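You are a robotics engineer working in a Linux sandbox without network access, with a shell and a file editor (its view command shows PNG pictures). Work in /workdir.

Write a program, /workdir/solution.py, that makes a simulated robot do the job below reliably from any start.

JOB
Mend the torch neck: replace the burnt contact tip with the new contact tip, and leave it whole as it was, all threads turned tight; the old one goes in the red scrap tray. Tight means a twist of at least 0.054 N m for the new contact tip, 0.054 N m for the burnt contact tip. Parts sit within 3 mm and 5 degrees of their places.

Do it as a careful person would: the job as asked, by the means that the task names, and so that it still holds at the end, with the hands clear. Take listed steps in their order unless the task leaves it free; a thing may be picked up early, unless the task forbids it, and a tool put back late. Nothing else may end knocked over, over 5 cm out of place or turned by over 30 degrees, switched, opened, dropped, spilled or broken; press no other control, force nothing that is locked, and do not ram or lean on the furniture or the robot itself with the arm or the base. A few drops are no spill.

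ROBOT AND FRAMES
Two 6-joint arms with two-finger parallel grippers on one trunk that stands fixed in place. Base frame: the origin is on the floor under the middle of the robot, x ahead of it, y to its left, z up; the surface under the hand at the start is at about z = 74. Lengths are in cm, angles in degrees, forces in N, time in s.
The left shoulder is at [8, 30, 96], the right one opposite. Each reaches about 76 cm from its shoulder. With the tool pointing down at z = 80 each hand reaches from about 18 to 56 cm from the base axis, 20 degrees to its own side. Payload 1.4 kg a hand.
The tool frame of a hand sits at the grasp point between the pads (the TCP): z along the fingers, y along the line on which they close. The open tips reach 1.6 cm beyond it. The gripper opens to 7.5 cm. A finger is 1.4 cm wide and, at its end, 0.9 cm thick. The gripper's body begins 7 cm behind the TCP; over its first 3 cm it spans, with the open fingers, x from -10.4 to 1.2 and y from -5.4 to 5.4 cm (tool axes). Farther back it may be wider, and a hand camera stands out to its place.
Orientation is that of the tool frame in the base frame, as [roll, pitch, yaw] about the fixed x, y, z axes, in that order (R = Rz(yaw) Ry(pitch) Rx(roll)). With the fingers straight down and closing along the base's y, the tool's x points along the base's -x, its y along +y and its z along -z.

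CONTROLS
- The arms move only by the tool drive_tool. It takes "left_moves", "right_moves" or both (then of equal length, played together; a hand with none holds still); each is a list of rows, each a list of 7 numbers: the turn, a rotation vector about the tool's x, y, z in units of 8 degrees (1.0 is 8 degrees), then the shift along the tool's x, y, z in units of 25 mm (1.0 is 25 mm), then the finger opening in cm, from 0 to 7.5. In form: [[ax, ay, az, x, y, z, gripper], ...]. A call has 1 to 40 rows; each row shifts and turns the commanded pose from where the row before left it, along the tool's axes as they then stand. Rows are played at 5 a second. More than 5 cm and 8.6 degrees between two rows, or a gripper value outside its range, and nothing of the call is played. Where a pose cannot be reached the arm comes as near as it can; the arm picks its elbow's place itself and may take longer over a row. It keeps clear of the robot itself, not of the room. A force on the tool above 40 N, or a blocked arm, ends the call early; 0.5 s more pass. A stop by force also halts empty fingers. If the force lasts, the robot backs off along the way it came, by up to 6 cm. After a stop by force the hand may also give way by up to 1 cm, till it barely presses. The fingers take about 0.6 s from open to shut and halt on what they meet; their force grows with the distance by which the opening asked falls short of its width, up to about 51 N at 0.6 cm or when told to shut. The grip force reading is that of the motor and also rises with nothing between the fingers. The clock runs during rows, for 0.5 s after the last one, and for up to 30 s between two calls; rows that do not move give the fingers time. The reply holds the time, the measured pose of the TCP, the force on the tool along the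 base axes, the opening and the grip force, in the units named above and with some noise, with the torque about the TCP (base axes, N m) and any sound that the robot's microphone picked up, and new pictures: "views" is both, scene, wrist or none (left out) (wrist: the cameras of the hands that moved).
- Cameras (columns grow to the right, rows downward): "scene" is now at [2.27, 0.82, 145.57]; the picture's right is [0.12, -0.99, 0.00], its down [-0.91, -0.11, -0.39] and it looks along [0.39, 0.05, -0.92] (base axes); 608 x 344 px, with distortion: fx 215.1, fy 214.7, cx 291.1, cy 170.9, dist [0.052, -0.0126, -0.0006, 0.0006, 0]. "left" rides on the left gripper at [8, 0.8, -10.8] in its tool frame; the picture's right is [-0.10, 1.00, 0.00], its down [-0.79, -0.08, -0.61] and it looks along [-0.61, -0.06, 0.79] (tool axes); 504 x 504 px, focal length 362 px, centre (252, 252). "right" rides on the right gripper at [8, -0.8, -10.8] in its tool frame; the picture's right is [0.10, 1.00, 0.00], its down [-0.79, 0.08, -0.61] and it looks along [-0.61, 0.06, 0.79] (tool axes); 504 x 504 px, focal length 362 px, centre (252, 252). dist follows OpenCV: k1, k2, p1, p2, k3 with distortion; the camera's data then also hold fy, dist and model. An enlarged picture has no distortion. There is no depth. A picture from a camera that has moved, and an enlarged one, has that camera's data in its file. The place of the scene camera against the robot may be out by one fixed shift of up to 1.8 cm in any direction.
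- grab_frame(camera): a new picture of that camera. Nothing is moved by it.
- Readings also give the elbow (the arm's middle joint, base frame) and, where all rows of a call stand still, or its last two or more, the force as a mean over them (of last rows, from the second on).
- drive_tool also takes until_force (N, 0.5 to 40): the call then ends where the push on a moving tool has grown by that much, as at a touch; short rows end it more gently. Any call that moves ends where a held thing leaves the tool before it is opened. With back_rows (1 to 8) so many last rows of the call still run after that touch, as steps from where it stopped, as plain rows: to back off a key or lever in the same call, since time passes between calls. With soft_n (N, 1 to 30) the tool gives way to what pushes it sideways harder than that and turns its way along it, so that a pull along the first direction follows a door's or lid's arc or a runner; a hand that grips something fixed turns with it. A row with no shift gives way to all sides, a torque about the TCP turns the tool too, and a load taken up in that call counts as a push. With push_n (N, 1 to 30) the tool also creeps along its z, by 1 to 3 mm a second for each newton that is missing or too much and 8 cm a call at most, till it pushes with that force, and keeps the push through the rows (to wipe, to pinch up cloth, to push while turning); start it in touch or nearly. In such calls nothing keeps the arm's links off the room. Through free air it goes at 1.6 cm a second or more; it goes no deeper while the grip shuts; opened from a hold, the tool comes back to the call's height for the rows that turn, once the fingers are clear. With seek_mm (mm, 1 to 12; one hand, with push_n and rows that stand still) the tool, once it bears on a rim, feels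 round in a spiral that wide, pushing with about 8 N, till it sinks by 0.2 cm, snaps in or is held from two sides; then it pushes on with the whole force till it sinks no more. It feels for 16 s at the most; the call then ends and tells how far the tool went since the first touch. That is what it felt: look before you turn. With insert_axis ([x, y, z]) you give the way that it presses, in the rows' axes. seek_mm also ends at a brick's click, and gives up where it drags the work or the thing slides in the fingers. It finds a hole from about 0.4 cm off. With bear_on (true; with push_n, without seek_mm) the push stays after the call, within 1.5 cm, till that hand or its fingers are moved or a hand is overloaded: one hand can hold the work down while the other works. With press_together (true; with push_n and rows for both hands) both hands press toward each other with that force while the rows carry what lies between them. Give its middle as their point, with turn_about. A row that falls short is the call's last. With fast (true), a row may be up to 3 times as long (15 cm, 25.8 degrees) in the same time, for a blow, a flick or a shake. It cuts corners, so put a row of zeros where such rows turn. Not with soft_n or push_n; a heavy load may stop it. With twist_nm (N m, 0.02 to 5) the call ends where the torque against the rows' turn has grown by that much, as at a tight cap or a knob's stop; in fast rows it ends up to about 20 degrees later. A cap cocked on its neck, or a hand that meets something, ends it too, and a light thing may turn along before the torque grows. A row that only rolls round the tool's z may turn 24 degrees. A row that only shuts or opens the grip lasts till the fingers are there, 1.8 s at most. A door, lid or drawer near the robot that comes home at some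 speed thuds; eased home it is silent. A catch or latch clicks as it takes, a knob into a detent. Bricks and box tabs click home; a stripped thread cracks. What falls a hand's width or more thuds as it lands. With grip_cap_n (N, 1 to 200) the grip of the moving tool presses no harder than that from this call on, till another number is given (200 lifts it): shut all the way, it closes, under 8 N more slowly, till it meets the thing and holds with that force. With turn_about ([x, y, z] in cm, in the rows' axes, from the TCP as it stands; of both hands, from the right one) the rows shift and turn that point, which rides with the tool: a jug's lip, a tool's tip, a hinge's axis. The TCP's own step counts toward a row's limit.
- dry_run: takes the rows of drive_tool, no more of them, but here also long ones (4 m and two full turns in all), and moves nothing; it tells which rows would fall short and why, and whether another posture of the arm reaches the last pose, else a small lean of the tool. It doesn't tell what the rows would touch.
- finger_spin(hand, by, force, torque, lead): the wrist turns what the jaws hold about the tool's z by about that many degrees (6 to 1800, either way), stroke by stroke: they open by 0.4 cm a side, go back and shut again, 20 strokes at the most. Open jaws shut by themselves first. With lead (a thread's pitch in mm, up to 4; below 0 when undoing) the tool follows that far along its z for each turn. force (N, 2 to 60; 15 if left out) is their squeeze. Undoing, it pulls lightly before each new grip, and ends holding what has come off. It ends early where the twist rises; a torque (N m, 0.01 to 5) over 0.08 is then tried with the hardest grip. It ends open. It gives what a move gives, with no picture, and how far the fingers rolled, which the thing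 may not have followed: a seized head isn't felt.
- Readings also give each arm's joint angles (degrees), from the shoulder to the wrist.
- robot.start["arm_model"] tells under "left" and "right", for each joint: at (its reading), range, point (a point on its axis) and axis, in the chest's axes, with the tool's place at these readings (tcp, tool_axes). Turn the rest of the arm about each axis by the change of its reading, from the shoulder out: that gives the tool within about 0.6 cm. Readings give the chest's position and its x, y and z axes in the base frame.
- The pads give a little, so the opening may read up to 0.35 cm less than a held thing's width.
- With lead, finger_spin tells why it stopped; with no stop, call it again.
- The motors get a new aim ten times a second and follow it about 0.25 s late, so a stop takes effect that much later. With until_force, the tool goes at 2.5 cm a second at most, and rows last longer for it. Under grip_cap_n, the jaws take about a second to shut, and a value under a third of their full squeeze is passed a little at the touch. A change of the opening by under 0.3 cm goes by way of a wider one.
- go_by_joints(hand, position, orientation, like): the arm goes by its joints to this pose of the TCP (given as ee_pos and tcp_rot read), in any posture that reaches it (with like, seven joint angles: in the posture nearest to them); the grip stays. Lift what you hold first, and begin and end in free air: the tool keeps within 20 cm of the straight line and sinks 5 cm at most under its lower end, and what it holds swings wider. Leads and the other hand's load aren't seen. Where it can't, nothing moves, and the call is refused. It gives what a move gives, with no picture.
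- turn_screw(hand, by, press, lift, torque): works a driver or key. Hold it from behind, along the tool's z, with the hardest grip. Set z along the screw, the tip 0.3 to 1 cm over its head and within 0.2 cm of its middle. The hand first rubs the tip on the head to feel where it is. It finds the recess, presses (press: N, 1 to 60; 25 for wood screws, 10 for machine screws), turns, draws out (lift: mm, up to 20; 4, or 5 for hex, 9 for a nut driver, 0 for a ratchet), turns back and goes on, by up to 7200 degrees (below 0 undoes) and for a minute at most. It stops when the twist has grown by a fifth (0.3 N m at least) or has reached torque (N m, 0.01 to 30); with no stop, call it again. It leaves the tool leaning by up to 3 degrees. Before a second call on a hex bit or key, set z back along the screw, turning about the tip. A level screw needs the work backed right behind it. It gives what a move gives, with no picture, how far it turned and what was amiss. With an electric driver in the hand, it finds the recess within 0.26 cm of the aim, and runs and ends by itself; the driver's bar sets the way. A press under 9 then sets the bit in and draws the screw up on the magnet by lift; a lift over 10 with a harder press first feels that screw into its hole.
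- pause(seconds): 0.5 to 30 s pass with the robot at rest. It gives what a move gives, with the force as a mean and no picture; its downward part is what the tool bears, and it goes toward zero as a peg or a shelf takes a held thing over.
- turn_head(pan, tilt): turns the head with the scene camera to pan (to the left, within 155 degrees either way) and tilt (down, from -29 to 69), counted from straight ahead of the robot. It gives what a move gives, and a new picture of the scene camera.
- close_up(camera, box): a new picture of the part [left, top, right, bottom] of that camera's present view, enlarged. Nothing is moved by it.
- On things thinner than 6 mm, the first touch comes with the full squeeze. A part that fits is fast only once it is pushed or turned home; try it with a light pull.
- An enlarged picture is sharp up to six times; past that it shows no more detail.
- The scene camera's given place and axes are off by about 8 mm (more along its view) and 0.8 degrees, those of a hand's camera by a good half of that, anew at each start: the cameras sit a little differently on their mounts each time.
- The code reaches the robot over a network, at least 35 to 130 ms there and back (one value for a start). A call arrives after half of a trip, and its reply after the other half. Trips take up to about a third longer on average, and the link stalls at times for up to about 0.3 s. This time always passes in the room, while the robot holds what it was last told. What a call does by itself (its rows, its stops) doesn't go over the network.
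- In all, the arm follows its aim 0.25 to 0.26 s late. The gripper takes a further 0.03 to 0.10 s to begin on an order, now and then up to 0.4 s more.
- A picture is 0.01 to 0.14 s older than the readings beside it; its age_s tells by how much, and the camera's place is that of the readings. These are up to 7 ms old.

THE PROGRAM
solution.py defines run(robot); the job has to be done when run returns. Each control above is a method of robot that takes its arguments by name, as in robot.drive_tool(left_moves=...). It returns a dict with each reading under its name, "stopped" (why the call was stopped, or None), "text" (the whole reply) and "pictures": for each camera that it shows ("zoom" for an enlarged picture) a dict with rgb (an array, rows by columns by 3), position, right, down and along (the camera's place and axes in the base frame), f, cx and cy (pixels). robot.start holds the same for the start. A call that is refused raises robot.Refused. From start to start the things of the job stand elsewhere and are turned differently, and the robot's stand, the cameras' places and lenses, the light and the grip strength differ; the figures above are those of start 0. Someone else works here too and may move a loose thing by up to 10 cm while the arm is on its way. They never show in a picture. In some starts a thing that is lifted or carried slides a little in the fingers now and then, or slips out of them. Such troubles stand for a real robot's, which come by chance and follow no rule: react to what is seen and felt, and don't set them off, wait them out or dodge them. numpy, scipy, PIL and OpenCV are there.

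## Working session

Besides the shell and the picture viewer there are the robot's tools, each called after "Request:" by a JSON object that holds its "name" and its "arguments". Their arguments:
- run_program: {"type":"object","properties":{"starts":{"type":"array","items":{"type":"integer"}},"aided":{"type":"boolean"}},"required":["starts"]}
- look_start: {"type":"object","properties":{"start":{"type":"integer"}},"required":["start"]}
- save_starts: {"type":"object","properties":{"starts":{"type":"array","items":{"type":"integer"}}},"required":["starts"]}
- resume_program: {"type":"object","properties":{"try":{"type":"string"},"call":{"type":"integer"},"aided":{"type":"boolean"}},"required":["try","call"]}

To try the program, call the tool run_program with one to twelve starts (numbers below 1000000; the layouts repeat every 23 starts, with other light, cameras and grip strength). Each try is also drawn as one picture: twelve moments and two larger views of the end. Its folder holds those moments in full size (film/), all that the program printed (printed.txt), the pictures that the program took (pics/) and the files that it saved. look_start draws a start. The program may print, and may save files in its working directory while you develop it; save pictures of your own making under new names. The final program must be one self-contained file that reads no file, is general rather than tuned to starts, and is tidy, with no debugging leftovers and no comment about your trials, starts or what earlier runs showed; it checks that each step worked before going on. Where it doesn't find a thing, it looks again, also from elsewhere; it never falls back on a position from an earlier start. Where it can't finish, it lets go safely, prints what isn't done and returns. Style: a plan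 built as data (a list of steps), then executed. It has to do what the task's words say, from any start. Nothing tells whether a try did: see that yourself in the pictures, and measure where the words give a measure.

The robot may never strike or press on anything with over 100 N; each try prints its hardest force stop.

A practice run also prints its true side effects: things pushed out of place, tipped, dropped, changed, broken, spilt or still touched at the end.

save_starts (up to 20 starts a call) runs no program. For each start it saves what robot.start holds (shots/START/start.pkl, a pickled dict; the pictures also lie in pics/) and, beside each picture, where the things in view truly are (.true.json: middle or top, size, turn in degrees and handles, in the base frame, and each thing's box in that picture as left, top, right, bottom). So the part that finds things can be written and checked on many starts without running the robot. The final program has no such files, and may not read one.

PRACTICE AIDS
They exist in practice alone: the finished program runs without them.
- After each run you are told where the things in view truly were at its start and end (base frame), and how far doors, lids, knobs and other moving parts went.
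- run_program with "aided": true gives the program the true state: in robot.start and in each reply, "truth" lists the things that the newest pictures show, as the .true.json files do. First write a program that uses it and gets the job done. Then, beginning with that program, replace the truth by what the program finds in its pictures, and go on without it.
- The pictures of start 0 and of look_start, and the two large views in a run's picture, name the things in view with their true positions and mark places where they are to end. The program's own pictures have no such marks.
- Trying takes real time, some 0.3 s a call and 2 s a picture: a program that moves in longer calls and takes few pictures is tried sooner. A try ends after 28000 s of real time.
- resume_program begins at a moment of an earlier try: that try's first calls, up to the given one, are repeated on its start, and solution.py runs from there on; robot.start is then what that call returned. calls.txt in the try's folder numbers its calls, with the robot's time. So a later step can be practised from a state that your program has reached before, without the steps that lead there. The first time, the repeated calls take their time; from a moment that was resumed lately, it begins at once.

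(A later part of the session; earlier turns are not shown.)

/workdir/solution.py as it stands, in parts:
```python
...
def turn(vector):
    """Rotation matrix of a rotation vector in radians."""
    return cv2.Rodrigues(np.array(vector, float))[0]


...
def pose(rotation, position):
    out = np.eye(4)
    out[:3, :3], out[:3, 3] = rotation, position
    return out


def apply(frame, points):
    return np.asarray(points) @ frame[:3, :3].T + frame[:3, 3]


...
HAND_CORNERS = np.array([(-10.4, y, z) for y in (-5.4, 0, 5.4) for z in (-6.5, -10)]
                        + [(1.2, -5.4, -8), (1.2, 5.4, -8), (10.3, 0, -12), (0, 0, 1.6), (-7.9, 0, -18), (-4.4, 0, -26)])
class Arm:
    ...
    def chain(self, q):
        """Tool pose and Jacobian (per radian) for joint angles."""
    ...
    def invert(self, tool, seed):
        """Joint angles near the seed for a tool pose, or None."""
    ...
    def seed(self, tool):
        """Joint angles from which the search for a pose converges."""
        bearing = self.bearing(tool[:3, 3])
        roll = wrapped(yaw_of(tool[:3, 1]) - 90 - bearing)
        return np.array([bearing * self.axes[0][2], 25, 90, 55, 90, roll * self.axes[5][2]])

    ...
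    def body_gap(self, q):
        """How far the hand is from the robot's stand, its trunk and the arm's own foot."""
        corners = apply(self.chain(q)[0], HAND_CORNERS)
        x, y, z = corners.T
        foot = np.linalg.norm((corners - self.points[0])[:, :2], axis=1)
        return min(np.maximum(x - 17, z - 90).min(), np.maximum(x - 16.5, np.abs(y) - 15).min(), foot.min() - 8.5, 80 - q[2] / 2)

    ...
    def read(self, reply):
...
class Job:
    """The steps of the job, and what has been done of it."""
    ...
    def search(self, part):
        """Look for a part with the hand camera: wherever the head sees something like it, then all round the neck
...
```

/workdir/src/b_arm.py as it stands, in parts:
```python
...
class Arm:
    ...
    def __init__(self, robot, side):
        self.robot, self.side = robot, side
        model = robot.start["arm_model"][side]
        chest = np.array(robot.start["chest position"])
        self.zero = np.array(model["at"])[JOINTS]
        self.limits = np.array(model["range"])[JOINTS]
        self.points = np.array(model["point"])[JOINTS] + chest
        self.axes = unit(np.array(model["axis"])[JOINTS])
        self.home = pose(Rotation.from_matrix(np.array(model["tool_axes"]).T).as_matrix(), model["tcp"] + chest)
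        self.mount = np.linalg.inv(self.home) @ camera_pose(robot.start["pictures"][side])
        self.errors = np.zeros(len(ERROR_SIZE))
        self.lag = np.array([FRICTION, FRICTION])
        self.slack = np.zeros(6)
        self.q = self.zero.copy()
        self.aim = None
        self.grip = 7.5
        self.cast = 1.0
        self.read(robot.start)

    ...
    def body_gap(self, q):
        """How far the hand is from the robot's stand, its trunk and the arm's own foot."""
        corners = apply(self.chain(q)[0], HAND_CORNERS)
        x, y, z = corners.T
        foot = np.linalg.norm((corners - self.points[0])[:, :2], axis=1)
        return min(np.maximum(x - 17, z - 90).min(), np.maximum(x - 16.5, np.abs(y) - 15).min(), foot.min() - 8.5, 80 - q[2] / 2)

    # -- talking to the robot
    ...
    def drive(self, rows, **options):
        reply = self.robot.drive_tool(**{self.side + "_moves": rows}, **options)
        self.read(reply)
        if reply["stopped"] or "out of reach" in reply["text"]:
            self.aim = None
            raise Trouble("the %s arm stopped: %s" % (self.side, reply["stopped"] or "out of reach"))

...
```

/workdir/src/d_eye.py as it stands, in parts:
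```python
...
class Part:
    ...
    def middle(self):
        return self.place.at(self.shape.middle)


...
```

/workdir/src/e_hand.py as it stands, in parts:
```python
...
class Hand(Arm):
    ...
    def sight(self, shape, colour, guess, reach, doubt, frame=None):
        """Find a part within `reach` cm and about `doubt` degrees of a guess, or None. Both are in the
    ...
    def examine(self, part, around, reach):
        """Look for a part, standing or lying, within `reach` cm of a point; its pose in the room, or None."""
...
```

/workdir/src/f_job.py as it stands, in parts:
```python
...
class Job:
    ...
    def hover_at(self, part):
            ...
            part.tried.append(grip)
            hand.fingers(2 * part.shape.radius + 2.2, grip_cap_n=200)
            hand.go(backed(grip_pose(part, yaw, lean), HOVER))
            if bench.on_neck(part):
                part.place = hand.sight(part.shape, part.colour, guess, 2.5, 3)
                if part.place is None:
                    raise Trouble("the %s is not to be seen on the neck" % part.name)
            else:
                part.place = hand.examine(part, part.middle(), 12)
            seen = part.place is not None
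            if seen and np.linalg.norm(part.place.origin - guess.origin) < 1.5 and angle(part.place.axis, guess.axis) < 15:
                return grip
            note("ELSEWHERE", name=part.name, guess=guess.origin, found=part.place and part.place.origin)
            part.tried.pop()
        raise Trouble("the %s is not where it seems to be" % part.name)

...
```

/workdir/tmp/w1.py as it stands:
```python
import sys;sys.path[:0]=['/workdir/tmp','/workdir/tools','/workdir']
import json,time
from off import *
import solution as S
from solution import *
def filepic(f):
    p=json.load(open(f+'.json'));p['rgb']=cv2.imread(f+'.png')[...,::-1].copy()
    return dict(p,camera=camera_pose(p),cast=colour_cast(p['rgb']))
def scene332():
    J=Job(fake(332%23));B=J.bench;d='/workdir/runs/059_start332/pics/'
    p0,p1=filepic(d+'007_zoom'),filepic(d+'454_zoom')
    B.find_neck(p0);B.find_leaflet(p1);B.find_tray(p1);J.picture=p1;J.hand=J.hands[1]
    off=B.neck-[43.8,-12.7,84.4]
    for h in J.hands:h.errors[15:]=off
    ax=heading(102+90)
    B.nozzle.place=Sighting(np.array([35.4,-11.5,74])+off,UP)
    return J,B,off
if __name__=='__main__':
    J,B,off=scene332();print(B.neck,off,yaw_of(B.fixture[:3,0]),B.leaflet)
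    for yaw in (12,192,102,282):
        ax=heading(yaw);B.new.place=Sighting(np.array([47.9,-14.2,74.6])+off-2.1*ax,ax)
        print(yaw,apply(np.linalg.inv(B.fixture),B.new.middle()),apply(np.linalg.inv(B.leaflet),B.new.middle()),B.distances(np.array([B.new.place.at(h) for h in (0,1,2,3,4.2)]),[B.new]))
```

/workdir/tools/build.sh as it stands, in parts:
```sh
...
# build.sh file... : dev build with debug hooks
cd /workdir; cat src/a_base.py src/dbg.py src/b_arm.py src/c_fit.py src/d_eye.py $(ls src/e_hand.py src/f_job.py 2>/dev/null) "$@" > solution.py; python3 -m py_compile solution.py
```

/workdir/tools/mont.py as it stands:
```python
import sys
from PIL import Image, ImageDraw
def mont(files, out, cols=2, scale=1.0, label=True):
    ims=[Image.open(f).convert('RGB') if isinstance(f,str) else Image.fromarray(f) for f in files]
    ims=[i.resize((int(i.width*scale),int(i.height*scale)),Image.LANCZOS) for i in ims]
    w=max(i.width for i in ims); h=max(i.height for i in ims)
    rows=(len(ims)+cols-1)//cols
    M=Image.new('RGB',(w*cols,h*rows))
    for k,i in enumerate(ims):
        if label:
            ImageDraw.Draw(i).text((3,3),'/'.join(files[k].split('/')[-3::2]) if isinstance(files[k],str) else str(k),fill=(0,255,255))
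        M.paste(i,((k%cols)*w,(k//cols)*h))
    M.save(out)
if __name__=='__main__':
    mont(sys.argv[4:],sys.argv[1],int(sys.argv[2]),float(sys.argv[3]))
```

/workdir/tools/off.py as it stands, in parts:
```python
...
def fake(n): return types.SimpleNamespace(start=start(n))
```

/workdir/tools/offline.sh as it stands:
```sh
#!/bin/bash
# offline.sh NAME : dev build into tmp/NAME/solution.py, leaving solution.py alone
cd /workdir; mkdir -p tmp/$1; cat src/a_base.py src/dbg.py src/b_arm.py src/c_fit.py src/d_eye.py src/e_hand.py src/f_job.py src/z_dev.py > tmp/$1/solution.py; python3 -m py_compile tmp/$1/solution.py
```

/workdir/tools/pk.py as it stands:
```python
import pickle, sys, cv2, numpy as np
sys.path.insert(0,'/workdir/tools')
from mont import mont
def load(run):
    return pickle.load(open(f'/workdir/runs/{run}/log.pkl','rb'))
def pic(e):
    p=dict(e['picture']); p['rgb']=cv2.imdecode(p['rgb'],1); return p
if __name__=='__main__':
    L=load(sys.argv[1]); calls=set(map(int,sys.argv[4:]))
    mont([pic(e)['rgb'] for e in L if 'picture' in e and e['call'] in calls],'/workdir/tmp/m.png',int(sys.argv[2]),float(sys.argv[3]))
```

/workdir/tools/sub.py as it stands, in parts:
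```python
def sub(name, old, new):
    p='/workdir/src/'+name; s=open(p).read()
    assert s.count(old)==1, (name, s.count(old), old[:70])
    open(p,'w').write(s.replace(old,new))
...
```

View /workdir/tmp/m.png

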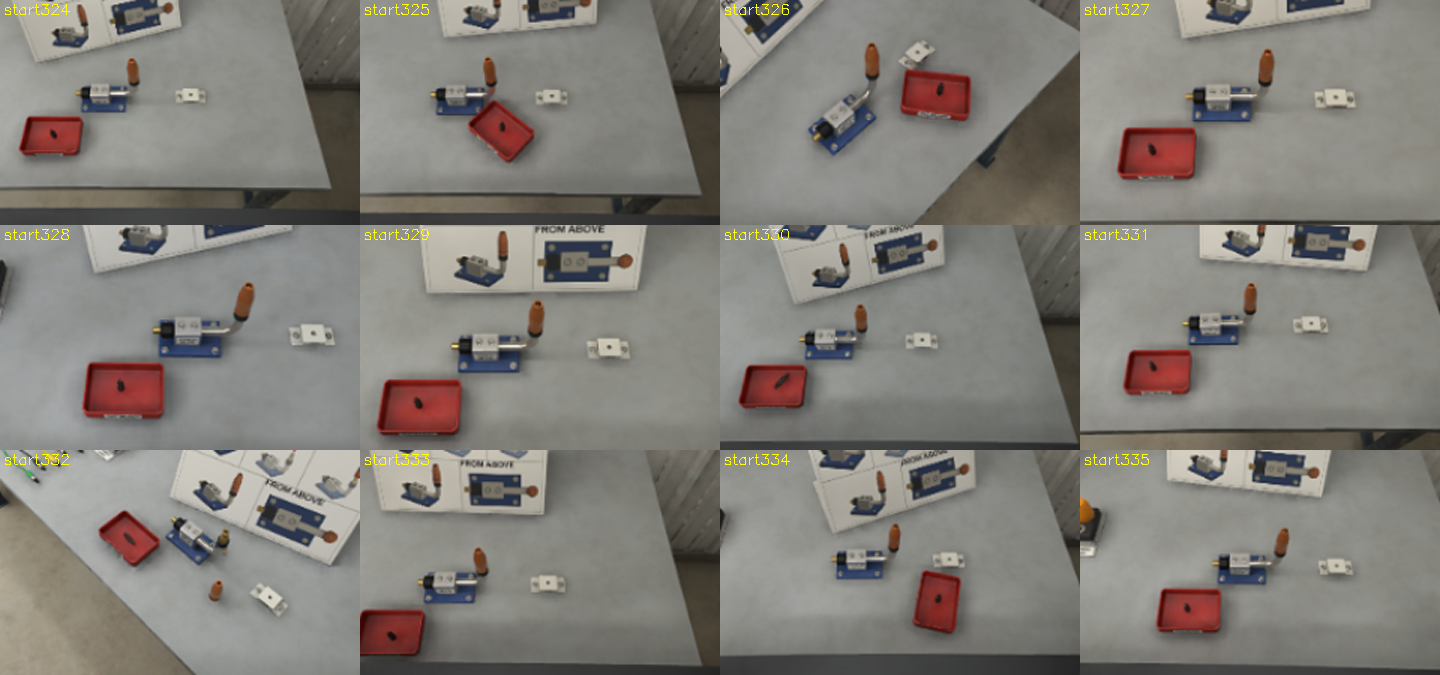

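```bash
cd /workdir && cat src/dbg.py && bash tools/offline.sh dev && cat > tmp/x1.py <<'E'
import sys;sys.path[:0]=['/workdir/tmp/dev','/workdir/tools']
import solution
from solution import *
from pk import *;from off import *
np.set_printoptions(precision=1,suppress=True,linewidth=200)
L=load('060_start329')
J=Job(fake(329%23));h=J.hands[1]
for e in L:
    if e['kind']=='call' and 314<=e['call']<=318:
        r=e['reply'];print(e['call'],{k:(v if k!='right_moves' else len(v)) for k,v in e.get('args',{}).items()} if 'args' in e else list(e))
        if 'right_ee_pos' in r:
            h.read(r);print('  ',h.q,r['right_ee_pos'],r['right_tcp_rot'],round(h.body_gap(h.q),1),r.get('right_elbow'))
            if e['call']==317: print(r['text']); print(apply(h.chain(h.q)[0],HAND_CORNERS)); print(h.points[0],h.limits)
E
python3 tmp/x1.py; grep -l "meet the robot" runs/*/log.txt | head -30
```

```text
import pickle, atexit, traceback
np.set_printoptions(precision=2, suppress=True, linewidth=180)
LOG = []
LOGF = open("log.txt", "w")
def log(*a):
    print(*a, file=LOGF, flush=True)
def dump():
    pickle.dump(LOG, open("log.pkl", "wb"))
def note(kind, **k):
    arm = k.pop("arm", None)
    if arm is not None:
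        k.update(side=arm.side, q=arm.q.copy(), slack=arm.slack.copy(), errors=arm.errors.copy(), opening=arm.opening, camera=arm.camera(), eye=arm.eye(), t=arm.reply["t"])
    for n in list(k):
        if isinstance(k[n], Sighting): k[n] = (k[n].origin, k[n].axis, k[n].quality)
        if isinstance(k[n], Shape): k[n] = [a for a, b in globals().items() if b is k[n]][0]
    if "picture" in k:
        k["picture"] = dict(k["picture"]); k["picture"]["rgb"] = cv2.imencode(".png", k["picture"]["rgb"], [cv2.IMWRITE_PNG_COMPRESSION, 1])[1]
    if "what" in k: k["what"] = str(k["what"])
    k["kind"] = kind; k["call"] = CALLS[0]; LOG.append(k)
    if kind == "sight":
        f = Sighting(*k["found"]); w = f.moved(k["camera"]); h = f.moved(k["eye"])
        log(f"#{CALLS[0]} t{k['t']:.0f} sight {k['shape']} q{f.quality:.2f} s{k['score']:.2f} room", w.origin, np.degrees(w.axis[:2]).round(1), "tool", h.origin, np.degrees(h.axis[:2]).round(1))
    elif kind == "calibrate":
        log("calibrate", k["errors"], "rms %.2f" % np.sqrt(np.mean(k["rest"] ** 2)))
    elif kind == "finger":
        log("finger", k["opening"], k["ray"], np.array(k["widths"]))
    else:
        log(f"#{CALLS[0]} t{CALLS[1]:.0f}", kind, *[f"{a}={b}" for a, b in k.items() if a not in ("kind", "call", "picture", "q", "slack", "errors", "camera", "eye", "side")])
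CALLS = [0, 0]
SEEN = {}
def watch(things):
    for t in things:
        if "centre" in t and ("tip" in t["name"] or "nozzle" in t["name"] or "tray" in t["name"]):
            now = np.r_[t["centre"], t["tilt"] / 10]
            if t["name"] not in SEEN or np.abs(now - SEEN[t["name"]]).max() > 0.15:
                SEEN[t["name"]] = now; log(f"#{CALLS[0]}   TRUE", t["name"], t["centre"], "tilt", t["tilt"], "yaw", t["yaw"])
class Spy:
    def __init__(s, robot):
        s._r = robot; s.start = robot.start; s.Refused = robot.Refused
    def __getattr__(s, name):
        f = getattr(s._r, name)
        def g(**k):
            r = f(**k); CALLS[0] += 1; CALLS[1] = r.get("t", CALLS[1])
            if r.get("truth"): watch(r["truth"])
            if name not in ("close_up", "grab_frame"):
                odd = [l for l in r["text"].split("\n") if not l.startswith(("t:", "left_", "right_", "chest", "head", "right joints", "left joints"))]
                LOG.append(dict(kind="call", call=CALLS[0], name=name, args=k, reply={a: b for a, b in r.items() if a not in ("pictures", "text", "truth")}))
                if odd or r["stopped"]: log(f"#{CALLS[0]} !!", name, r["stopped"], odd)
            return r
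        return g
def state(arm, tag=""):
    T = arm.tool()
    log(f"#{CALLS[0]} t{arm.reply['t']:.0f} {tag}", T[:3, 3], "lag", (arm.q - arm.aim).round(1) if arm.aim is not None else None, "f", arm.force, "m", arm.moment, "o", arm.opening, arm.reply[arm.side + "_grasp_force"])
def truth(r, name):
    for t in r.get("truth", []):
        if t["name"] == name and "centre" in t: return np.array(t["centre"])

315 {'right_moves': 21}
   [ 33.4  12.6 125.7  40.5  88.4   2. ] [26.25, -15.94, 83.35] [178.4, 1.1, -148.6] 5.1 [12.48, -25.86, 121.84]
317 {'right_moves': 20}
   [ 16.7 -21.9 150.6  48.7  89.1 -85.1] [22.26, -29.44, 85.77] [-177.5, 1.1, -78.1] 2.2 [-1.57, -32.37, 120.37]
runs/027_start34/log.txt
runs/027_start37/log.txt
runs/028_start6/log.txt
runs/060_start329/log.txtTraceback (most recent call last):
  File "/workdir/tmp/x1.py", line 13, in <module>
    if e['call']==317: print(r['text']); print(apply(h.chain(h.q)[0],HAND_CORNERS)); print(h.points[0],h.limits)
                             ~^^^^^^^^
KeyError: 'text'
```

```bash
cd /workdir && grep -h "meet the robot" runs/*/log.txt | cut -c1-230 | sort | uniq -c | head -30; cat src/x_dry.py; cat > tmp/x1.py <<'E'
import sys;sys.path[:0]=['/workdir/tmp/dev','/workdir/tools']
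import solution
from solution import *
from pk import *;from off import *
np.set_printoptions(precision=1,suppress=True,linewidth=200)
L=load('060_start329')
J=Job(fake(329%23));h=J.hands[1]
print(h.points[0],h.limits)
last=None
for e in L:
    if e['kind']=='call' and 300<=e['call']<=318:
        r=e['reply']
        if 'right_ee_pos' in r:
            q0=h.q.copy()
            h.read(r);print(e['call'],e['name'],h.q,r['right_ee_pos'],r['right_tcp_rot'],round(h.body_gap(h.q),1),r.get('right_elbow'))
            if e['call']==317:
                T=h.chain(q0)[0];q=q0
                for i,row in enumerate(e['args']['right_moves']):
                    T=T@pose(turn(np.radians(np.array(row[:3])*8)),np.array(row[3:6])*2.5);q=h.invert(T,q);print('   ',i+1,q,T[:3,3],round(h.body_gap(q),1))
                print(apply(h.chain(h.q)[0],HAND_CORNERS))
E
python3 tmp/x1.py
```

```text
      1 #178 !! drive_tool None ["left hand out of reach, approached as far as the arm can: row 12 (row 12: the arm would meet the robot's body; short by 1.5 cm and 2.0 degrees)"]
      1 #182 !! drive_tool None ["left hand out of reach, approached as far as the arm can: row 1 (row 1: the arm would meet the robot's body; short by 0.6 cm and 1.0 degrees)"]
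      1 #186 !! drive_tool None ["left hand out of reach, approached as far as the arm can: row 2 (row 2: the arm would meet the robot's body; short by 1.2 cm and 0.0 degrees)"]
      1 #190 !! drive_tool None ["left hand out of reach, approached as far as the arm can: row 3 (row 3: the arm would meet the robot's body; short by 1.3 cm and 1.0 degrees)"]
      1 #194 !! drive_tool None ["left hand out of reach, approached as far as the arm can: row 3 (row 3: the arm would meet the robot's body; short by 1.3 cm and 1.0 degrees)"]
      1 #196 !! drive_tool None ["right hand out of reach, approached as far as the arm can: row 16 (row 16: the arm would meet the robot's body; short by 0.4 cm and 3.0 degrees)"]
      1 #198 !! drive_tool None ["left hand out of reach, approached as far as the arm can: row 2 (row 2: the arm would meet the robot's body; short by 0.4 cm and 0.0 degrees)"]
      1 #207 !! drive_tool None ["right hand out of reach, approached as far as the arm can: row 16 (row 16: the arm would meet the robot's body; short by 0.5 cm and 4.0 degrees)"]
      1 #218 !! drive_tool None ["right hand out of reach, approached as far as the arm can: row 16 (row 16: the arm would meet the robot's body; short by 0.4 cm and 3.0 degrees)"]
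      1 #229 !! drive_tool None ["right hand out of reach, approached as far as the arm can: row 16 (row 16: the arm would meet the robot's body; short by 0.4 cm and 3.0 degrees)"]
      1 #240 !! drive_tool None ["right hand out of reach, approached as far as the arm can: row 16 (row 16: the arm would meet the robot's body; short by 0.4 cm and 3.0 degrees)"]
      1 #251 !! drive_tool None ["right hand out of reach, approached as far as the arm can: row 16 (row 16: the arm would meet the robot's body; short by 0.4 cm and 3.0 degrees)"]
      1 #262 !! drive_tool None ["right hand out of reach, approached as far as the arm can: row 16 (row 16: the arm would meet the robot's body; short by 0.4 cm and 3.0 degrees)"]
      1 #273 !! drive_tool None ["right hand out of reach, approached as far as the arm can: row 16 (row 16: the arm would meet the robot's body; short by 0.4 cm and 3.0 degrees)"]
      1 #284 !! drive_tool None ["right hand out of reach, approached as far as the arm can: row 16 (row 16: the arm would meet the robot's body; short by 0.4 cm and 3.0 degrees)"]
      1 #295 !! drive_tool None ["right hand out of reach, approached as far as the arm can: row 16 (row 16: the arm would meet the robot's body; short by 0.4 cm and 3.0 degrees)"]
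      1 #306 !! drive_tool None ["right hand out of reach, approached as far as the arm can: row 16 (row 16: the arm would meet the robot's body; short by 0.6 cm and 5.0 degrees)"]
      1 #317 !! drive_tool None ["right hand out of reach, approached as far as the arm can: row 16 (row 16: the arm would meet the robot's body; short by 0.5 cm and 4.0 degrees)"]
      1 #328 !! drive_tool None ["right hand out of reach, approached as far as the arm can: row 16 (row 16: the arm would meet the robot's body; short by 0.4 cm and 3.0 degrees)"]
      1 #339 !! drive_tool None ["right hand out of reach, approached as far as the arm can: row 16 (row 16: the arm would meet the robot's body; short by 0.3 cm and 3.0 degrees)"]
      1 #350 !! drive_tool None ["right hand out of reach, approached as far as the arm can: row 16 (row 16: the arm would meet the robot's body; short by 0.4 cm and 4.0 degrees)"]
      1 #360 !! drive_tool None ["left hand out of reach, approached as far as the arm can: row 7 (row 7: the arm would meet the robot's body; short by 0.4 cm and 0.0 degrees)"]
      1 #376 !! drive_tool None ["left hand out of reach, approached as far as the arm can: row 7 (row 7: the arm would meet the robot's body; short by 0.4 cm and 0.0 degrees)"]
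      1 #392 !! drive_tool None ["left hand out of reach, approached as far as the arm can: row 7 (row 7: the arm would meet the robot's body; short by 0.3 cm and 0.0 degrees)"]
      1 #408 !! drive_tool None ["left hand out of reach, approached as far as the arm can: row 7 (row 7: the arm would meet the robot's body; short by 0.4 cm and 0.0 degrees)"]
      1 #424 !! drive_tool None ["left hand out of reach, approached as far as the arm can: row 7 (row 7: the arm would meet the robot's body; short by 0.5 cm and 0.0 degrees)"]
      1 #440 !! drive_tool None ["left hand out of reach, approached as far as the arm can: row 7 (row 7: the arm would meet the robot's body; short by 0.4 cm and 0.0 degrees)"]
      1 left -25 75 -45 15 left hand would fall short: row 30, 31, 32, 33, 34, 35, 36, 37, 38, 39 (row 30: the arm would meet the robot's body; short by 0.9 cm and 0.0 degrees; no clear posture reaches the last pose from here)
      1 left -25 75 -45 45 left hand would fall short: row 29, 30, 31, 32, 33, 34, 35, 36, 37, 38, 39 (row 29: the arm would meet the robot's body; short by 1.0 cm and 0.0 degrees; no clear posture reaches the last pose from here)
      1 left -25 75 -90 15 left hand would fall short: row 27, 28, 29, 30, 31, 32, 33, 34, 35, 36, 37, 38, 39 (row 27: the arm would meet the robot's body; short by 0.9 cm and 0.0 degrees; no clear posture reaches the last pose from here)

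def run(robot):
    import re
    out=[]
    for side in ("left","right"):
        h=Hand(robot,side,Bench()); s=1 if side=="right" else -1
        h.anchor(); A=h.chain(h.aim)[0]
        for bearing in (0,25,50,75):
          for z in (75,80,88,97):
            for off,lean in ((0,15),(0,30),(0,50),(0,-28),(45,15),(-45,15),(90,15),(-90,15),(45,45),(-45,45),(0,65)):
                b=bearing*s
                tools=[tool_pose(h.points[0]*[1,1,0]+r*heading(b)+z*UP,b+off,lean) for r in np.linspace(40,10.25,35)]
                if h.solve(tools[0]) is None: continue
                q0=h.solve(tools[0])
                tools=[h.chain(h.aim+(q0-h.aim)*k/5)[0] for k in range(1,5)]+tools
                steps=[np.linalg.inv(a)@c for a,c in zip([A]+tools,tools)]
                rows=[np.r_[np.degrees(turn_vector(t[:3,:3]))/8,t[:3,3]/2.5,3.0].tolist() for t in steps]
                try: r=robot.dry_run(**{side+"_moves":rows})
                except robot.Refused as e: log(side,b,z,off,lean,'refused',e); continue
                out.append(dict(side=side,b=b,z=z,off=off,lean=lean,text=r["text"],tools=tools))
                log(side,b,z,off,lean,r["text"][:260].replace("\n"," | "))
    pickle.dump(out,open("dry.pkl","wb"))
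[  6.  -30.   91.9] [[-148.  173.]
 [ -88.  118.]
 [   2.  175.]
 [ -88.   88.]
 [   2.  178.]
 [-118.  118.]]
301 drive_tool [-22.5 -12.6 115.2  56.5  90.1  -0.8] [29.91, -40.01, 98.22] [-179.6, 20.8, 158.3] 3.5 [2.59, -28.9, 121.48]
304 drive_tool [ 33.6  12.5 125.8  40.4  88.7   2.3] [26.21, -15.94, 83.36] [178.6, 1.2, -148.7] 5.1 [12.54, -25.78, 121.67]
306 drive_tool [ 16.6 -21.5 150.3  48.5  88.9 -84.2] [22.34, -29.38, 85.77] [-177.5, 1.4, -79.2] 2.3 [-1.3, -31.89, 120.78]
307 pause [ 16.5 -21.5 150.3  48.6  88.8 -84.6] [22.33, -29.39, 85.76] [-177.6, 1.4, -78.8] 2.3 [-1.43, -32.34, 120.52]
308 go_by_joints [ 16.6 -21.4 150.4  48.4  88.9 -84.5] [22.38, -29.35, 85.74] [-177.5, 1.4, -78.8] 2.3 [-1.15, -32.15, 120.34]
309 drive_tool [38.5 21.  84.9 57.8 88.7  1.4] [36.38, -5.21, 95.44] [178.3, 16.3, -142.9] 9.5 [15.03, -22.96, 120.43]
310 drive_tool [38.5 21.  84.8 57.8 88.7  1.4] [36.38, -5.2, 95.45] [178.3, 16.3, -142.9] 9.5 [15.03, -22.96, 120.43]
312 drive_tool [-22.5 -12.3 115.   56.7  90.1  -0.7] [29.96, -40.01, 98.22] [-179.6, 20.6, 158.3] 3.6 [2.75, -28.36, 121.54]
315 drive_tool [ 33.4  12.6 125.7  40.5  88.4   2. ] [26.25, -15.94, 83.35] [178.4, 1.1, -148.6] 5.1 [12.48, -25.86, 121.84]
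317 drive_tool [ 16.7 -21.9 150.6  48.7  89.1 -85.1] [22.26, -29.44, 85.77] [-177.5, 1.1, -78.1] 2.2 [-1.57, -32.37, 120.37]
    1 [ 33.5  10.8 124.1  43.3  88.1   2.4] [ 26.4 -15.7  84.8] 5.5
    2 [ 33.5  10.8 124.1  43.3  88.1   2.4] [ 26.4 -15.7  84.8] 5.5
    3 [ 31.8   8.3 127.8  43.8  88.6  -5.1] [ 25.4 -18.   84.6] 4.1
    4 [ 30.5   5.9 129.7  44.3  89.  -11.7] [ 25.2 -19.4  84.9] 3.6
    5 [ 29.2   3.4 131.6  44.7  89.3 -18.3] [ 25.  -20.8  85.2] 3.2
    6 [ 28.    1.  133.6  45.2  89.3 -24.9] [ 24.7 -22.   85.4] 3.5
    7 [ 26.7  -1.5 135.5  45.7  89.4 -31.6] [ 24.4 -23.2  85.6] 3.6
    8 [ 25.4  -4.  137.4  46.2  89.4 -38.2] [ 24.1 -24.3  85.8] 3.8
    9 [ 24.1  -6.4 139.3  46.6  89.5 -44.8] [ 23.8 -25.3  85.9] 3.9
    10 [ 22.9  -8.9 141.3  47.1  89.5 -51.4] [ 23.4 -26.2  85.9] 3.9
    11 [ 21.6 -11.3 143.2  47.6  89.6 -58. ] [ 23.1 -27.1  85.9] 2.6
    12 [ 20.3 -13.8 145.1  48.1  89.6 -64.6] [ 22.8 -27.9  85.9] 2.2
    13 [ 19.1 -16.3 147.   48.6  89.7 -71.2] [ 22.4 -28.6  85.8] 2.4
    14 [ 17.8 -18.7 149.   49.1  89.7 -77.8] [ 22.  -29.3  85.7] 2.2
    15 [ 16.6 -21.2 150.9  49.6  89.8 -84.4] [ 21.7 -29.9  85.5] 2.0
    16 [ 15.3 -23.7 152.8  50.   89.8 -91. ] [ 21.3 -30.3  85.3] 1.8
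    17 [ 15.3 -23.7 152.8  50.   89.8 -91. ] [ 21.3 -30.3  85.3] 1.8
    18 [ 15.3 -23.7 152.8  50.   89.8 -91. ] [ 21.3 -30.3  85.3] 1.8
    19 [ 15.3 -23.7 152.8  50.   89.8 -91. ] [ 21.3 -30.3  85.3] 1.8
    20 [ 15.7 -22.  151.8  49.1  88.7 -90.2] [ 21.8 -29.8  85.3] 1.9
[[ 25.1 -18.3  92.7]
 [ 25.  -18.4  96.2]
 [ 19.9 -19.4  92.5]
 [ 19.7 -19.5  96. ]
 [ 14.6 -20.6  92.2]
 [ 14.4 -20.7  95.7]
 [ 27.5 -29.7  94. ]
 [ 16.9 -31.9  93.5]
 [ 23.9 -39.8  97.6]
 [ 22.3 -29.4  84.2]
 [ 19.9 -22.2 103.9]
 [ 20.3 -25.9 111.8]]
318 pause [ 16.4 -22.2 150.7  48.7  89.1 -86.3] [22.34, -29.5, 85.79] [-177.3, 1.1, -77.2] 2.2 [-1.54, -32.12, 120.47]
```

```bash
cd /workdir && ls runs/028_start6 && cat > tmp/x2.py <<'E'
import sys,re;sys.path[:0]=['/workdir/tmp/dev','/workdir/tools']
import solution
from solution import *
from pk import *;from off import *
np.set_printoptions(precision=1,suppress=True,linewidth=200)
D=pickle.load(open('runs/028_start6/dry.pkl','rb'))
J=Job(fake(6))
def gap2(h,q):
    C=np.vstack([HAND_CORNERS,[(-4.5,y,-8) for y in(-5.4,5.4)]])
    c=apply(h.chain(q)[0],C);return np.linalg.norm((c-h.points[0])[:,:2],axis=1).min()-8.5
rows=[]
for d in D:
    h=J.hands[d['side']=='right']
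    m=re.search(r"\(row (\d+): ([^;]*);",d['text'])
    if not m or 'body' not in m.group(2): continue
    k=int(m.group(1))-1
    q=h.seed(d['tools'][4])
    for t in d['tools'][4:k+1]:
        q=h.invert(t,q)
        if q is None: break
    if q is None: continue
    rows.append((round(h.body_gap(q),1),round(gap2(h,q),1),d['side'],d['b'],d['z'],d['off'],d['lean'],q))
rows.sort(key=lambda r:-r[0])
print(len(rows))
for r in rows[:25]: print(*r)
E
python3 tmp/x2.py
```

```text
calls.txt
dry.pkl
film.png
log.txt
printed.txt
solution.py
267
0.7 9.8 left -50 75 0 65 [ 50.   46.  149.8 -80.8  90.    0. ]
0.7 9.8 right 50 75 0 65 [ 50.   45.9 149.9 -80.8  90.   -0. ]
0.5 6.2 left 0 75 45 15 [  0.1  12.2 153.8   3.3 100.6  44.1]
0.5 6.2 right 0 75 -45 15 [  0.1  12.2 153.8   3.3 100.6  44.1]
0.2 19.2 left -50 75 90 15 [ 50.1  32.3 119.4  28.4 105.   90.1]
0.2 19.2 right 50 75 -90 15 [ 50.1  32.2 119.4  28.3 105.   90.1]
0.1 11.4 left -50 75 -45 15 [ 49.9  21.4 139.1   8.7  79.4 -44.1]
0.1 9.1 left -50 75 -45 45 [ 32.9  19.7 158.5 -23.2  51.3 -53.2]
0.1 9.1 right 50 75 45 45 [ 32.9  19.6 158.5 -23.2  51.3 -53.2]
0.0 8.2 left -50 80 -45 45 [ 32.2   1.3 157.9  -3.8  51.  -54. ]
0.0 8.2 right 50 80 45 45 [ 32.2   1.3 157.9  -3.8  51.  -54. ]
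-0.1 2.7 left 0 80 90 15 [  0.2  -8.2 156.   32.3 105.   90.2]
-0.1 2.7 left 0 80 -90 15 [ -0.2  -8.2 156.   32.3  75.  -90.2]
-0.1 5.3 left -25 75 90 15 [ 25.2  11.3 154.5  14.2 105.   90.2]
-0.1 2.7 right 0 80 90 15 [ -0.2  -8.2 156.   32.3  75.  -90.2]
-0.1 2.7 right 0 80 -90 15 [  0.2  -8.2 156.   32.3 105.   90.2]
-0.1 5.3 right 25 75 -90 15 [ 25.2  11.3 154.5  14.2 105.   90.2]
-0.2 2.7 left 0 75 90 15 [  0.2   6.9 160.5  12.6 105.   90.2]
-0.2 2.7 left 0 75 -90 15 [ -0.2   6.9 160.5  12.6  75.  -90.2]
-0.2 2.7 right 0 75 90 15 [ -0.2   6.9 160.5  12.7  75.  -90.2]
-0.3 2.7 right 0 75 -90 15 [  0.2   6.9 160.5  12.6 105.   90.2]
-0.4 -0.7 left 0 88 90 15 [  0.3 -31.  148.6  62.5 105.   90.3]
-0.4 -0.7 left 0 88 -90 15 [ -0.3 -31.  148.6  62.5  75.  -90.3]
-0.4 -0.7 left -25 88 -90 15 [ 24.7 -31.  148.6  62.5  75.  -90.3]
-0.4 10.6 left -50 80 -45 15 [ 49.9   9.7 138.1  21.4  79.4 -44.1]
```

```bash
cd /workdir && cat tools/sub.py tools/final.sh tools/build.sh && python3 - <<'E'
import sys;sys.path.insert(0,'tools')
from sub import *
sub('b_arm.py','''        self.aim = None
        self.grip = 7.5
''','''        self.aim = None
        self.barred = []    # postures on the way to which the arm has been held off the robot's body
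        self.grip = 7.5
''')
sub('b_arm.py','''        return min(np.maximum(x - 17, z - 90).min(), np.maximum(x - 16.5, np.abs(y) - 15).min(), foot.min() - 8.5, 80 - q[2] / 2)
''','''        gaps = [np.maximum(x - 17, z - 92).min(), np.maximum(x - 16.5, np.abs(y) - 15).min(), foot.min() - 8.5, 80 - q[2] / 2]
        return min(gaps + [np.abs(q - barred).max() / 5 for barred in self.barred])
''')
sub('b_arm.py','''        if reply["stopped"] or "out of reach" in reply["text"]:
''','''        if "robot's body" in reply["text"]:
            self.barred.append(self.aim)
        if reply["stopped"] or "out of reach" in reply["text"]:
''')
sub('f_job.py','''                part.place = hand.examine(part, part.middle(), 12)
''','''                part.place = hand.examine(part, part.middle(), 12) or hand.sight(part.shape, part.colour, guess, 2.5, 6)
''')
E
grep -n "body_gap" src/*.py; ls tmp/*.py | head -100
```

```text
def sub(name, old, new):
    p='/workdir/src/'+name; s=open(p).read()
    assert s.count(old)==1, (name, s.count(old), old[:70])
    open(p,'w').write(s.replace(old,new))
def between(name, a, b, new):
    p='/workdir/src/'+name; s=open(p).read()
    assert s.count(a)==1, (name, s.count(a), a)
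    i=s.index(a); j=s.index(b,i+1) if b else len(s)
    open(p,'w').write(s[:i]+new+s[j:])
#!/bin/bash
# final.sh : the finished program, without the notes
cd /workdir; cat src/head.py src/a_base.py src/b_arm.py src/c_fit.py src/d_eye.py src/e_hand.py src/f_job.py | grep -vE '^\s*note\(' | python3 -c "
import sys,re
s=re.sub(r'\n{4,}','\n\n\n',sys.stdin.read()).rstrip()+'\n'
open('solution.py','w').write(s)"; python3 -m py_compile solution.py; grep -n "note(" solution.py; wc solution.py
#!/bin/bash
# build.sh file... : dev build with debug hooks
cd /workdir; cat src/a_base.py src/dbg.py src/b_arm.py src/c_fit.py src/d_eye.py $(ls src/e_hand.py src/f_job.py 2>/dev/null) "$@" > solution.py; python3 -m py_compile solution.py
src/b_arm.py:112:        return q if inside and q[2] > 26 + 2 * margin and self.body_gap(q) > margin - 1.5 else None
src/b_arm.py:114:    def body_gap(self, q):
src/e_hand.py:139:        gap = min(0.3, self.body_gap(self.q) - 0.3)
src/e_hand.py:146:            if all(self.clearance(q) > wanted and self.body_gap(q) > gap for q in path):
tmp/cal.py
tmp/cov.py
tmp/cov2.py
tmp/cov3.py
tmp/cov4.py
tmp/cov5.py
tmp/cov6.py
tmp/dry.py
tmp/dry2.py
tmp/e1.py
tmp/e10.py
tmp/e11.py
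tmp/e12.py
tmp/e13.py
tmp/e14.py
tmp/e15.py
tmp/e2.py
tmp/e3.py
tmp/e4.py
tmp/e5.py
tmp/e6.py
tmp/e7.py
tmp/e8.py
tmp/e9.py
tmp/ed10.py
tmp/ed9.py
tmp/f1.py
tmp/f2.py
tmp/f3.py
tmp/f4.py
tmp/g1.py
tmp/g2.py
tmp/h1.py
tmp/j1.py
tmp/j2.py
tmp/j3.py
tmp/k.py
tmp/k1.py
tmp/k2.py
tmp/mock.py
tmp/offs.py
tmp/op.py
tmp/p2.py
tmp/p3.py
tmp/p4.py
tmp/prof.py
tmp/q1.py
tmp/q2.py
tmp/r1.py
tmp/r2.py
tmp/r3.py
tmp/r4.py
tmp/rect.py
tmp/rect2.py
tmp/rect3.py
tmp/res.py
tmp/rj.py
tmp/s1.py
tmp/s2.py
tmp/s3.py
tmp/s4.py
tmp/s5.py
tmp/smoke.py
tmp/sv.py
tmp/sv1.py
tmp/sv2.py
tmp/t1.py
tmp/t11.py
tmp/t12.py
tmp/t13.py
tmp/t14.py
tmp/t2.py
tmp/top.py
tmp/v1.py
tmp/v2.py
tmp/w1.py
tmp/w2.py
tmp/w3.py
tmp/w4.py
tmp/w5.py
tmp/w6.py
tmp/w7.py
tmp/w8.py
tmp/x1.py
tmp/x2.py
```

```bash
cd /workdir && for s in 323 325 332; do echo "== $s"; grep -n "HOOK\|TROUBLE\|drag\|TRUE new" runs/060_start$s/log.txt | cut -c1-200 | tail -22; done
```

```text
== 323
237:#259 t476 TROUBLE what=there is no way to grip the new tip where it is
245:#269 t495 drag name=new tip hand=right middle=[42.69  1.01 75.77] shift=[ 2.01 -3.46  0.  ] opening=0 z=[ 0.3  -0.12 -0.94] y=[-0.84 -0.5  -0.21] axis=[-0.94 -0.35  0.02]
258:#286 t555 TROUBLE what=there is no way to grip the new tip where it is
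266:#296 t575 drag name=new tip hand=right middle=[42.81  1.18 75.63] shift=[ 2.01 -3.46  0.  ] opening=0 z=[ 0.5   0.02 -0.87] y=[-0.78  0.44 -0.44] axis=[-0.94 -0.34  0.01]
269:#300 t602 drag_look by=[ 0.04 -0.02  0.09]
271:#305   TRUE new contact tip [43.8, 2.1, 75.6] tilt 90 yaw 111.0
279:#313 t631 TROUBLE what=there is no way to grip the new tip where it is
287:#323 t650 drag name=new tip hand=left middle=[43.39  0.99 75.77] shift=[-1.37 -9.91  0.  ] opening=0 z=[ 0.33  0.02 -0.94] y=[ 0.66 -0.72  0.21] axis=[-0.93 -0.38  0.03]
332:#376 t762 TROUBLE what=there is no way to grip the new tip where it is
345:#386 t784 drag name=new tip hand=left middle=[43.1   1.25 75.82] shift=[ 2.11 -3.4   0.  ] opening=0 z=[ 0.62 -0.27 -0.74] y=[ 0.53 -0.55  0.64] axis=[-0.93 -0.37  0.02]
351:#394   TRUE new contact tip [44.3, 2.1, 75.6] tilt 90 yaw 113.0
364:#405 t850 TROUBLE what=there is no way to grip the new tip where it is
375:#415 t872 drag name=new tip hand=left middle=[43.69  1.33 75.77] shift=[ 1.59 -6.82  0.  ] opening=0 z=[ 0.48 -0.12 -0.87] y=[ 0.63 -0.64  0.44] axis=[-0.92 -0.39  0.01]
391:#435 t944 TROUBLE what=there is no way to grip the new tip where it is
402:#445 t966 drag name=new tip hand=left middle=[43.67  1.32 75.78] shift=[ 0.91 -3.9   0.  ] opening=0 z=[ 0.32 -0.08 -0.94] y=[ 0.4  -0.89  0.21] axis=[-0.92 -0.39  0.  ]
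408:#454   TRUE new contact tip [44.6, 1.9, 75.6] tilt 90 yaw 113.0
439:#489 t1082 TROUBLE what=there is no way to grip the new tip where it is
500:#555 t1225 TROUBLE what=there is no way to grip the new tip where it is
549:#599 t1339 TROUBLE what=there is no way to grip the new tip where it is
592:#641 t1453 TROUBLE what=there is no way to grip the new tip where it is
635:#683 t1567 TROUBLE what=there is no way to grip the new tip where it is
684:#731 t1684 TROUBLE what=there is no way to grip the new tip where it is
== 325
281:#315   TRUE new contact tip [55.0, -1.6, 75.7] tilt 91 yaw 138.0
282:#316   TRUE new contact tip [53.5, -3.2, 80.5] tilt 90 yaw 138.0
284:HOOK fetched new tip after 3
285:#318   TRUE new contact tip [40.8, 5.7, 90.7] tilt 91 yaw 84.0
287:#319   TRUE new contact tip [36.9, 15.4, 74.6] tilt 90 yaw -126.0
289:HOOK dropped at [-1.37  3.95 16.42]
315:#347   TRUE new contact tip [37.2, 15.3, 76.9] tilt 90 yaw -127.0
316:#348   TRUE new contact tip [34.2, 17.2, 80.6] tilt 90 yaw -127.0
318:HOOK fetched new tip after 4
319:#350   TRUE new contact tip [45.2, 1.9, 90.0] tilt 112 yaw 174.0
321:#351   TRUE new contact tip [45.2, 7.0, 74.6] tilt 90 yaw -127.0
323:HOOK dropped at [-5.31 -0.08 15.63]
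337:#363 t651 TROUBLE what=there is no way to grip the new tip where it is
362:#388 t711 TROUBLE what=there is no way to grip the new tip where it is
420:#451 t846 TROUBLE what=there is no way to grip the new tip where it is
478:#514 t988 TROUBLE what=there is no way to grip the new tip where it is
503:#539 t1062 TROUBLE what=there is no way to grip the new tip where it is
564:#603 t1212 TROUBLE what=there is no way to grip the new tip where it is
589:#628 t1282 TROUBLE what=there is no way to grip the new tip where it is
614:#653 t1341 TROUBLE what=there is no way to grip the new tip where it is
639:#678 t1410 TROUBLE what=there is no way to grip the new tip where it is
661:#698 t1469 TROUBLE what=there is no way to grip the new tip where it is
== 332
140:#156   TRUE new contact tip [46.6, -11.3, 90.1] tilt 57 yaw 169.0
142:#157   TRUE new contact tip [56.1, -3.9, 74.6] tilt 90 yaw -151.0
144:#158   TRUE new contact tip [56.3, -3.8, 74.6] tilt 90 yaw -151.0
145:HOOK dropped at [ 3.32 -1.19 14.77]
178:#198 t356 TROUBLE what=there is no way to grip the new tip where it is
197:#225 t419 drag name=new tip hand=right middle=[53.94 -4.47 74.59] shift=[2.21 3.33 0.  ] opening=0 z=[ 0.33  0.04 -0.94] y=[0.51 0.83 0.21] axis=[-0.44  0.89 -0.05]
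200:#234   TRUE new contact tip [55.6, -4.1, 74.6] tilt 90 yaw 29.0
201:#237   TRUE new contact tip [55.9, -3.9, 74.6] tilt 90 yaw -169.0
212:#253 t496 TROUBLE what=there is no way to grip the new tip where it is
235:#287 t596 TROUBLE what=there is no way to grip the new tip where it is
258:#321 t698 TROUBLE what=there is no way to grip the new tip where it is
281:#355 t798 TROUBLE what=there is no way to grip the new tip where it is
301:#388 t896 TROUBLE what=there is no way to grip the new tip where it is
321:#421 t997 TROUBLE what=there is no way to grip the new tip where it is
341:#454 t1097 TROUBLE what=there is no way to grip the new tip where it is
361:#487 t1197 TROUBLE what=there is no way to grip the new tip where it is
381:#520 t1298 TROUBLE what=there is no way to grip the new tip where it is
404:#554 t1398 TROUBLE what=there is no way to grip the new tip where it is
430:#589 t1499 TROUBLE what=there is no way to grip the new tip where it is
450:#622 t1598 TROUBLE what=there is no way to grip the new tip where it is
473:#656 t1698 TROUBLE what=there is no way to grip the new tip where it is
496:#690 t1799 TROUBLE what=there is no way to grip the new tip where it is
```

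```bash
cd /workdir && sed -n 319,365p runs/060_start325/log.txt | cut -c1-240; python3 - <<'E'
import sys;sys.path[:0]=['/workdir/tools']
from pk import *
L=load('060_start325')
ims=[pic(e)['rgb'] for e in L if 'picture' in e and 352<=e['call']<=388]
print([ (e['call'],e['kind']) for e in L if 'picture' in e and 352<=e['call']<=388])
seen=set();out=[]
for e in L:
    if 'picture' in e and 352<=e['call']<=388 and e['call'] not in seen:
        seen.add(e['call']);out.append(cv2.resize(pic(e)['rgb'],(400,400)) if e['kind']!='overview' else cv2.resize(pic(e)['rgb'],(400,400)))
mont(out[:12],'/workdir/tmp/m.png',4,1.0)
E
cat tmp/w6.py
```

```text
#350   TRUE new contact tip [45.2, 1.9, 90.0] tilt 112 yaw 174.0
#350 t629 arrived off=0.55
#351   TRUE new contact tip [45.2, 7.0, 74.6] tilt 90 yaw -127.0
#351 !! drive_tool None ['heard: thud']
HOOK dropped at [-5.31 -0.08 15.63]
#358 t645 arrived off=0.41
#359 t645 overview
#359 t645 tray tray=[37.5  4.  45. ] score=0.7922953367233276
#359 t645 survey name=nozzle likely=[(array([51.23, 26.29, 74.  ]), array([0., 0., 1.]), np.float64(0.87))]
#359 t645 survey name=new tip likely=[(array([45.32,  5.66, 74.  ]), array([0., 0., 1.]), np.float64(0.51)), (array([51.98, 26.71, 74.  ]), array([0., 0., 1.]), np.float64(0.42))]
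#359 t645 STEP name=drop
#360 t645 overview
#360 t645 tray tray=[37.5  4.  45. ] score=0.7927601933479309
#360 t645 survey name=nozzle likely=[(array([51.25, 26.3 , 74.  ]), array([0., 0., 1.]), np.float64(0.87))]
#360 t645 survey name=new tip likely=[(array([45.33,  5.66, 74.  ]), array([0., 0., 1.]), np.float64(0.5)), (array([52.  , 26.73, 74.  ]), array([0., 0., 1.]), np.float64(0.42))]
#363 t651 sight TIP q0.37 s0.80 room [43.93  7.15 74.25] [-3.5 -2. ] tool [-5.91  0.65 11.27] [-3.1 -4.1]
#363 t651 sight TIP q0.34 s0.79 room [47.33  4.69 73.47] [-45.2  34.7] tool [-10.01   0.28  12.42] [55.9  6.7]
#363 t651 sight TIP q0.62 s0.78 room [43.33  7.6  74.99] [ 45.4 -34.9] tool [-5.23  0.72 10.46] [-56.4  -6.7]
#363 t651 TROUBLE what=there is no way to grip the new tip where it is
#369 t664 arrived off=0.47
#370 t664 overview
#370 t664 tray tray=[37.5  4.  45. ] score=0.7929966449737549
#370 t664 survey name=nozzle likely=[(array([51.24, 26.3 , 74.  ]), array([0., 0., 1.]), np.float64(0.87))]
#370 t664 survey name=new tip likely=[(array([45.32,  5.66, 74.  ]), array([0., 0., 1.]), np.float64(0.51)), (array([51.99, 26.73, 74.  ]), array([0., 0., 1.]), np.float64(0.42))]
#370 t664 STEP name=make room to grip a cramped part
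#373 t670 sight TIP q0.34 s0.81 room [43.9   7.23 74.31] [-3.5 -2.4] tool [-5.72  0.69 11.48] [-3.7 -4.3]
#373 t670 sight TIP q0.37 s0.80 room [47.15  4.86 73.91] [-45.6  34.5] tool [-9.67  0.32 12.27] [56.1  6.2]
#373 t670 sight TIP q0.62 s0.78 room [43.33  7.66 74.93] [ 45.5 -34.9] tool [-5.07  0.76 10.8 ] [-56.5  -6.7]
#378 t681 sight TIP q0.38 s0.73 room [50.5   2.77 70.62] [-44.2  36.4] tool [-11.43  -0.18  16.01] [55.1  8.9]
#378 t681 sight TIP q0.68 s0.69 room [43.38  7.64 74.82] [ 45.4 -34.9] tool [-4.16  0.37  9.76] [-54.9  -7. ]
#378 t681 sight TIP q0.33 s0.64 room [44.3   6.98 73.74] [-0.7 -1. ] tool [-4.98  0.28 11.09] [-14.4  -1.5]
#378 t681 STEP name=drop
#379 t695 arrived off=0.33
#380 t695 overview
#380 t695 tray tray=[37.5  4.  45. ] score=0.7918614745140076
#380 t695 survey name=nozzle likely=[(array([51.25, 26.3 , 74.  ]), array([0., 0., 1.]), np.float64(0.87))]
#380 t695 survey name=new tip likely=[(array([45.33,  5.65, 74.  ]), array([0., 0., 1.]), np.float64(0.5)), (array([52.  , 26.73, 74.  ]), array([0., 0., 1.]), np.float64(0.42))]
#383 t700 sight TIP q0.35 s0.83 room [44.    7.09 74.07] [-2.  -2.5] tool [-6.14  0.55 11.54] [-4.4 -3.6]
#383 t700 sight TIP q0.34 s0.79 room [48.07  4.22 72.78] [-45.1  35.3] tool [-10.98   0.18  13.24] [56.7  7.1]
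#383 t700 sight TIP q0.60 s0.76 room [43.48  7.54 74.69] [ 45.3 -35.1] tool [-5.52  0.65 10.86] [-56.6  -6.9]
#388 t711 sight TIP q0.41 s0.75 room [50.13  2.93 70.94] [-45.   35.4] tool [-11.19  -0.34  15.52] [54.8  7.8]
#388 t711 sight TIP q0.68 s0.69 room [43.39  7.54 74.83] [ 45.4 -35. ] tool [-4.28  0.2   9.71] [-54.9  -7.2]
#388 t711 sight TIP q0.29 s0.66 room [44.5   6.76 73.53] [-0.8 -1. ] tool [-5.26  0.1  11.31] [-14.2  -1.5]
#388 t711 TROUBLE what=there is no way to grip the new tip where it is
#394 t724 arrived off=0.41
#395 t724 overview
#395 t724 tray tray=[37.5  4.  45. ] score=0.7934706211090088
[(359, 'overview'), (360, 'overview'), (363, 'sight'), (363, 'sight'), (363, 'sight'), (370, 'overview'), (373, 'sight'), (373, 'sight'), (373, 'sight'), (378, 'sight'), (378, 'sight'), (378, 'sight'), (380, 'overview'), (383, 'sight'), (383, 'sight'), (383, 'sight'), (388, 'sight'), (388, 'sight'), (388, 'sight')]
import sys;sys.path.insert(0,'/workdir/tmp/dev')
import solution
from w1 import *
import os;os.environ['BUILD']='dev'
import w5
for yaw in (12,192):
  for d in ([0,0,0],[0,-.3,0],[.4,.3,0]):
    J,B,off=scene332();P=B.new;ax=heading(yaw)
    P.place=Sighting(np.array([47.9,-14.2,74.6])+off+d-2.1*ax,ax)
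    print(yaw,d,w5.solve_case(J,B,P),apply(np.linalg.inv(B.fixture),P.middle()),flush=True)
```

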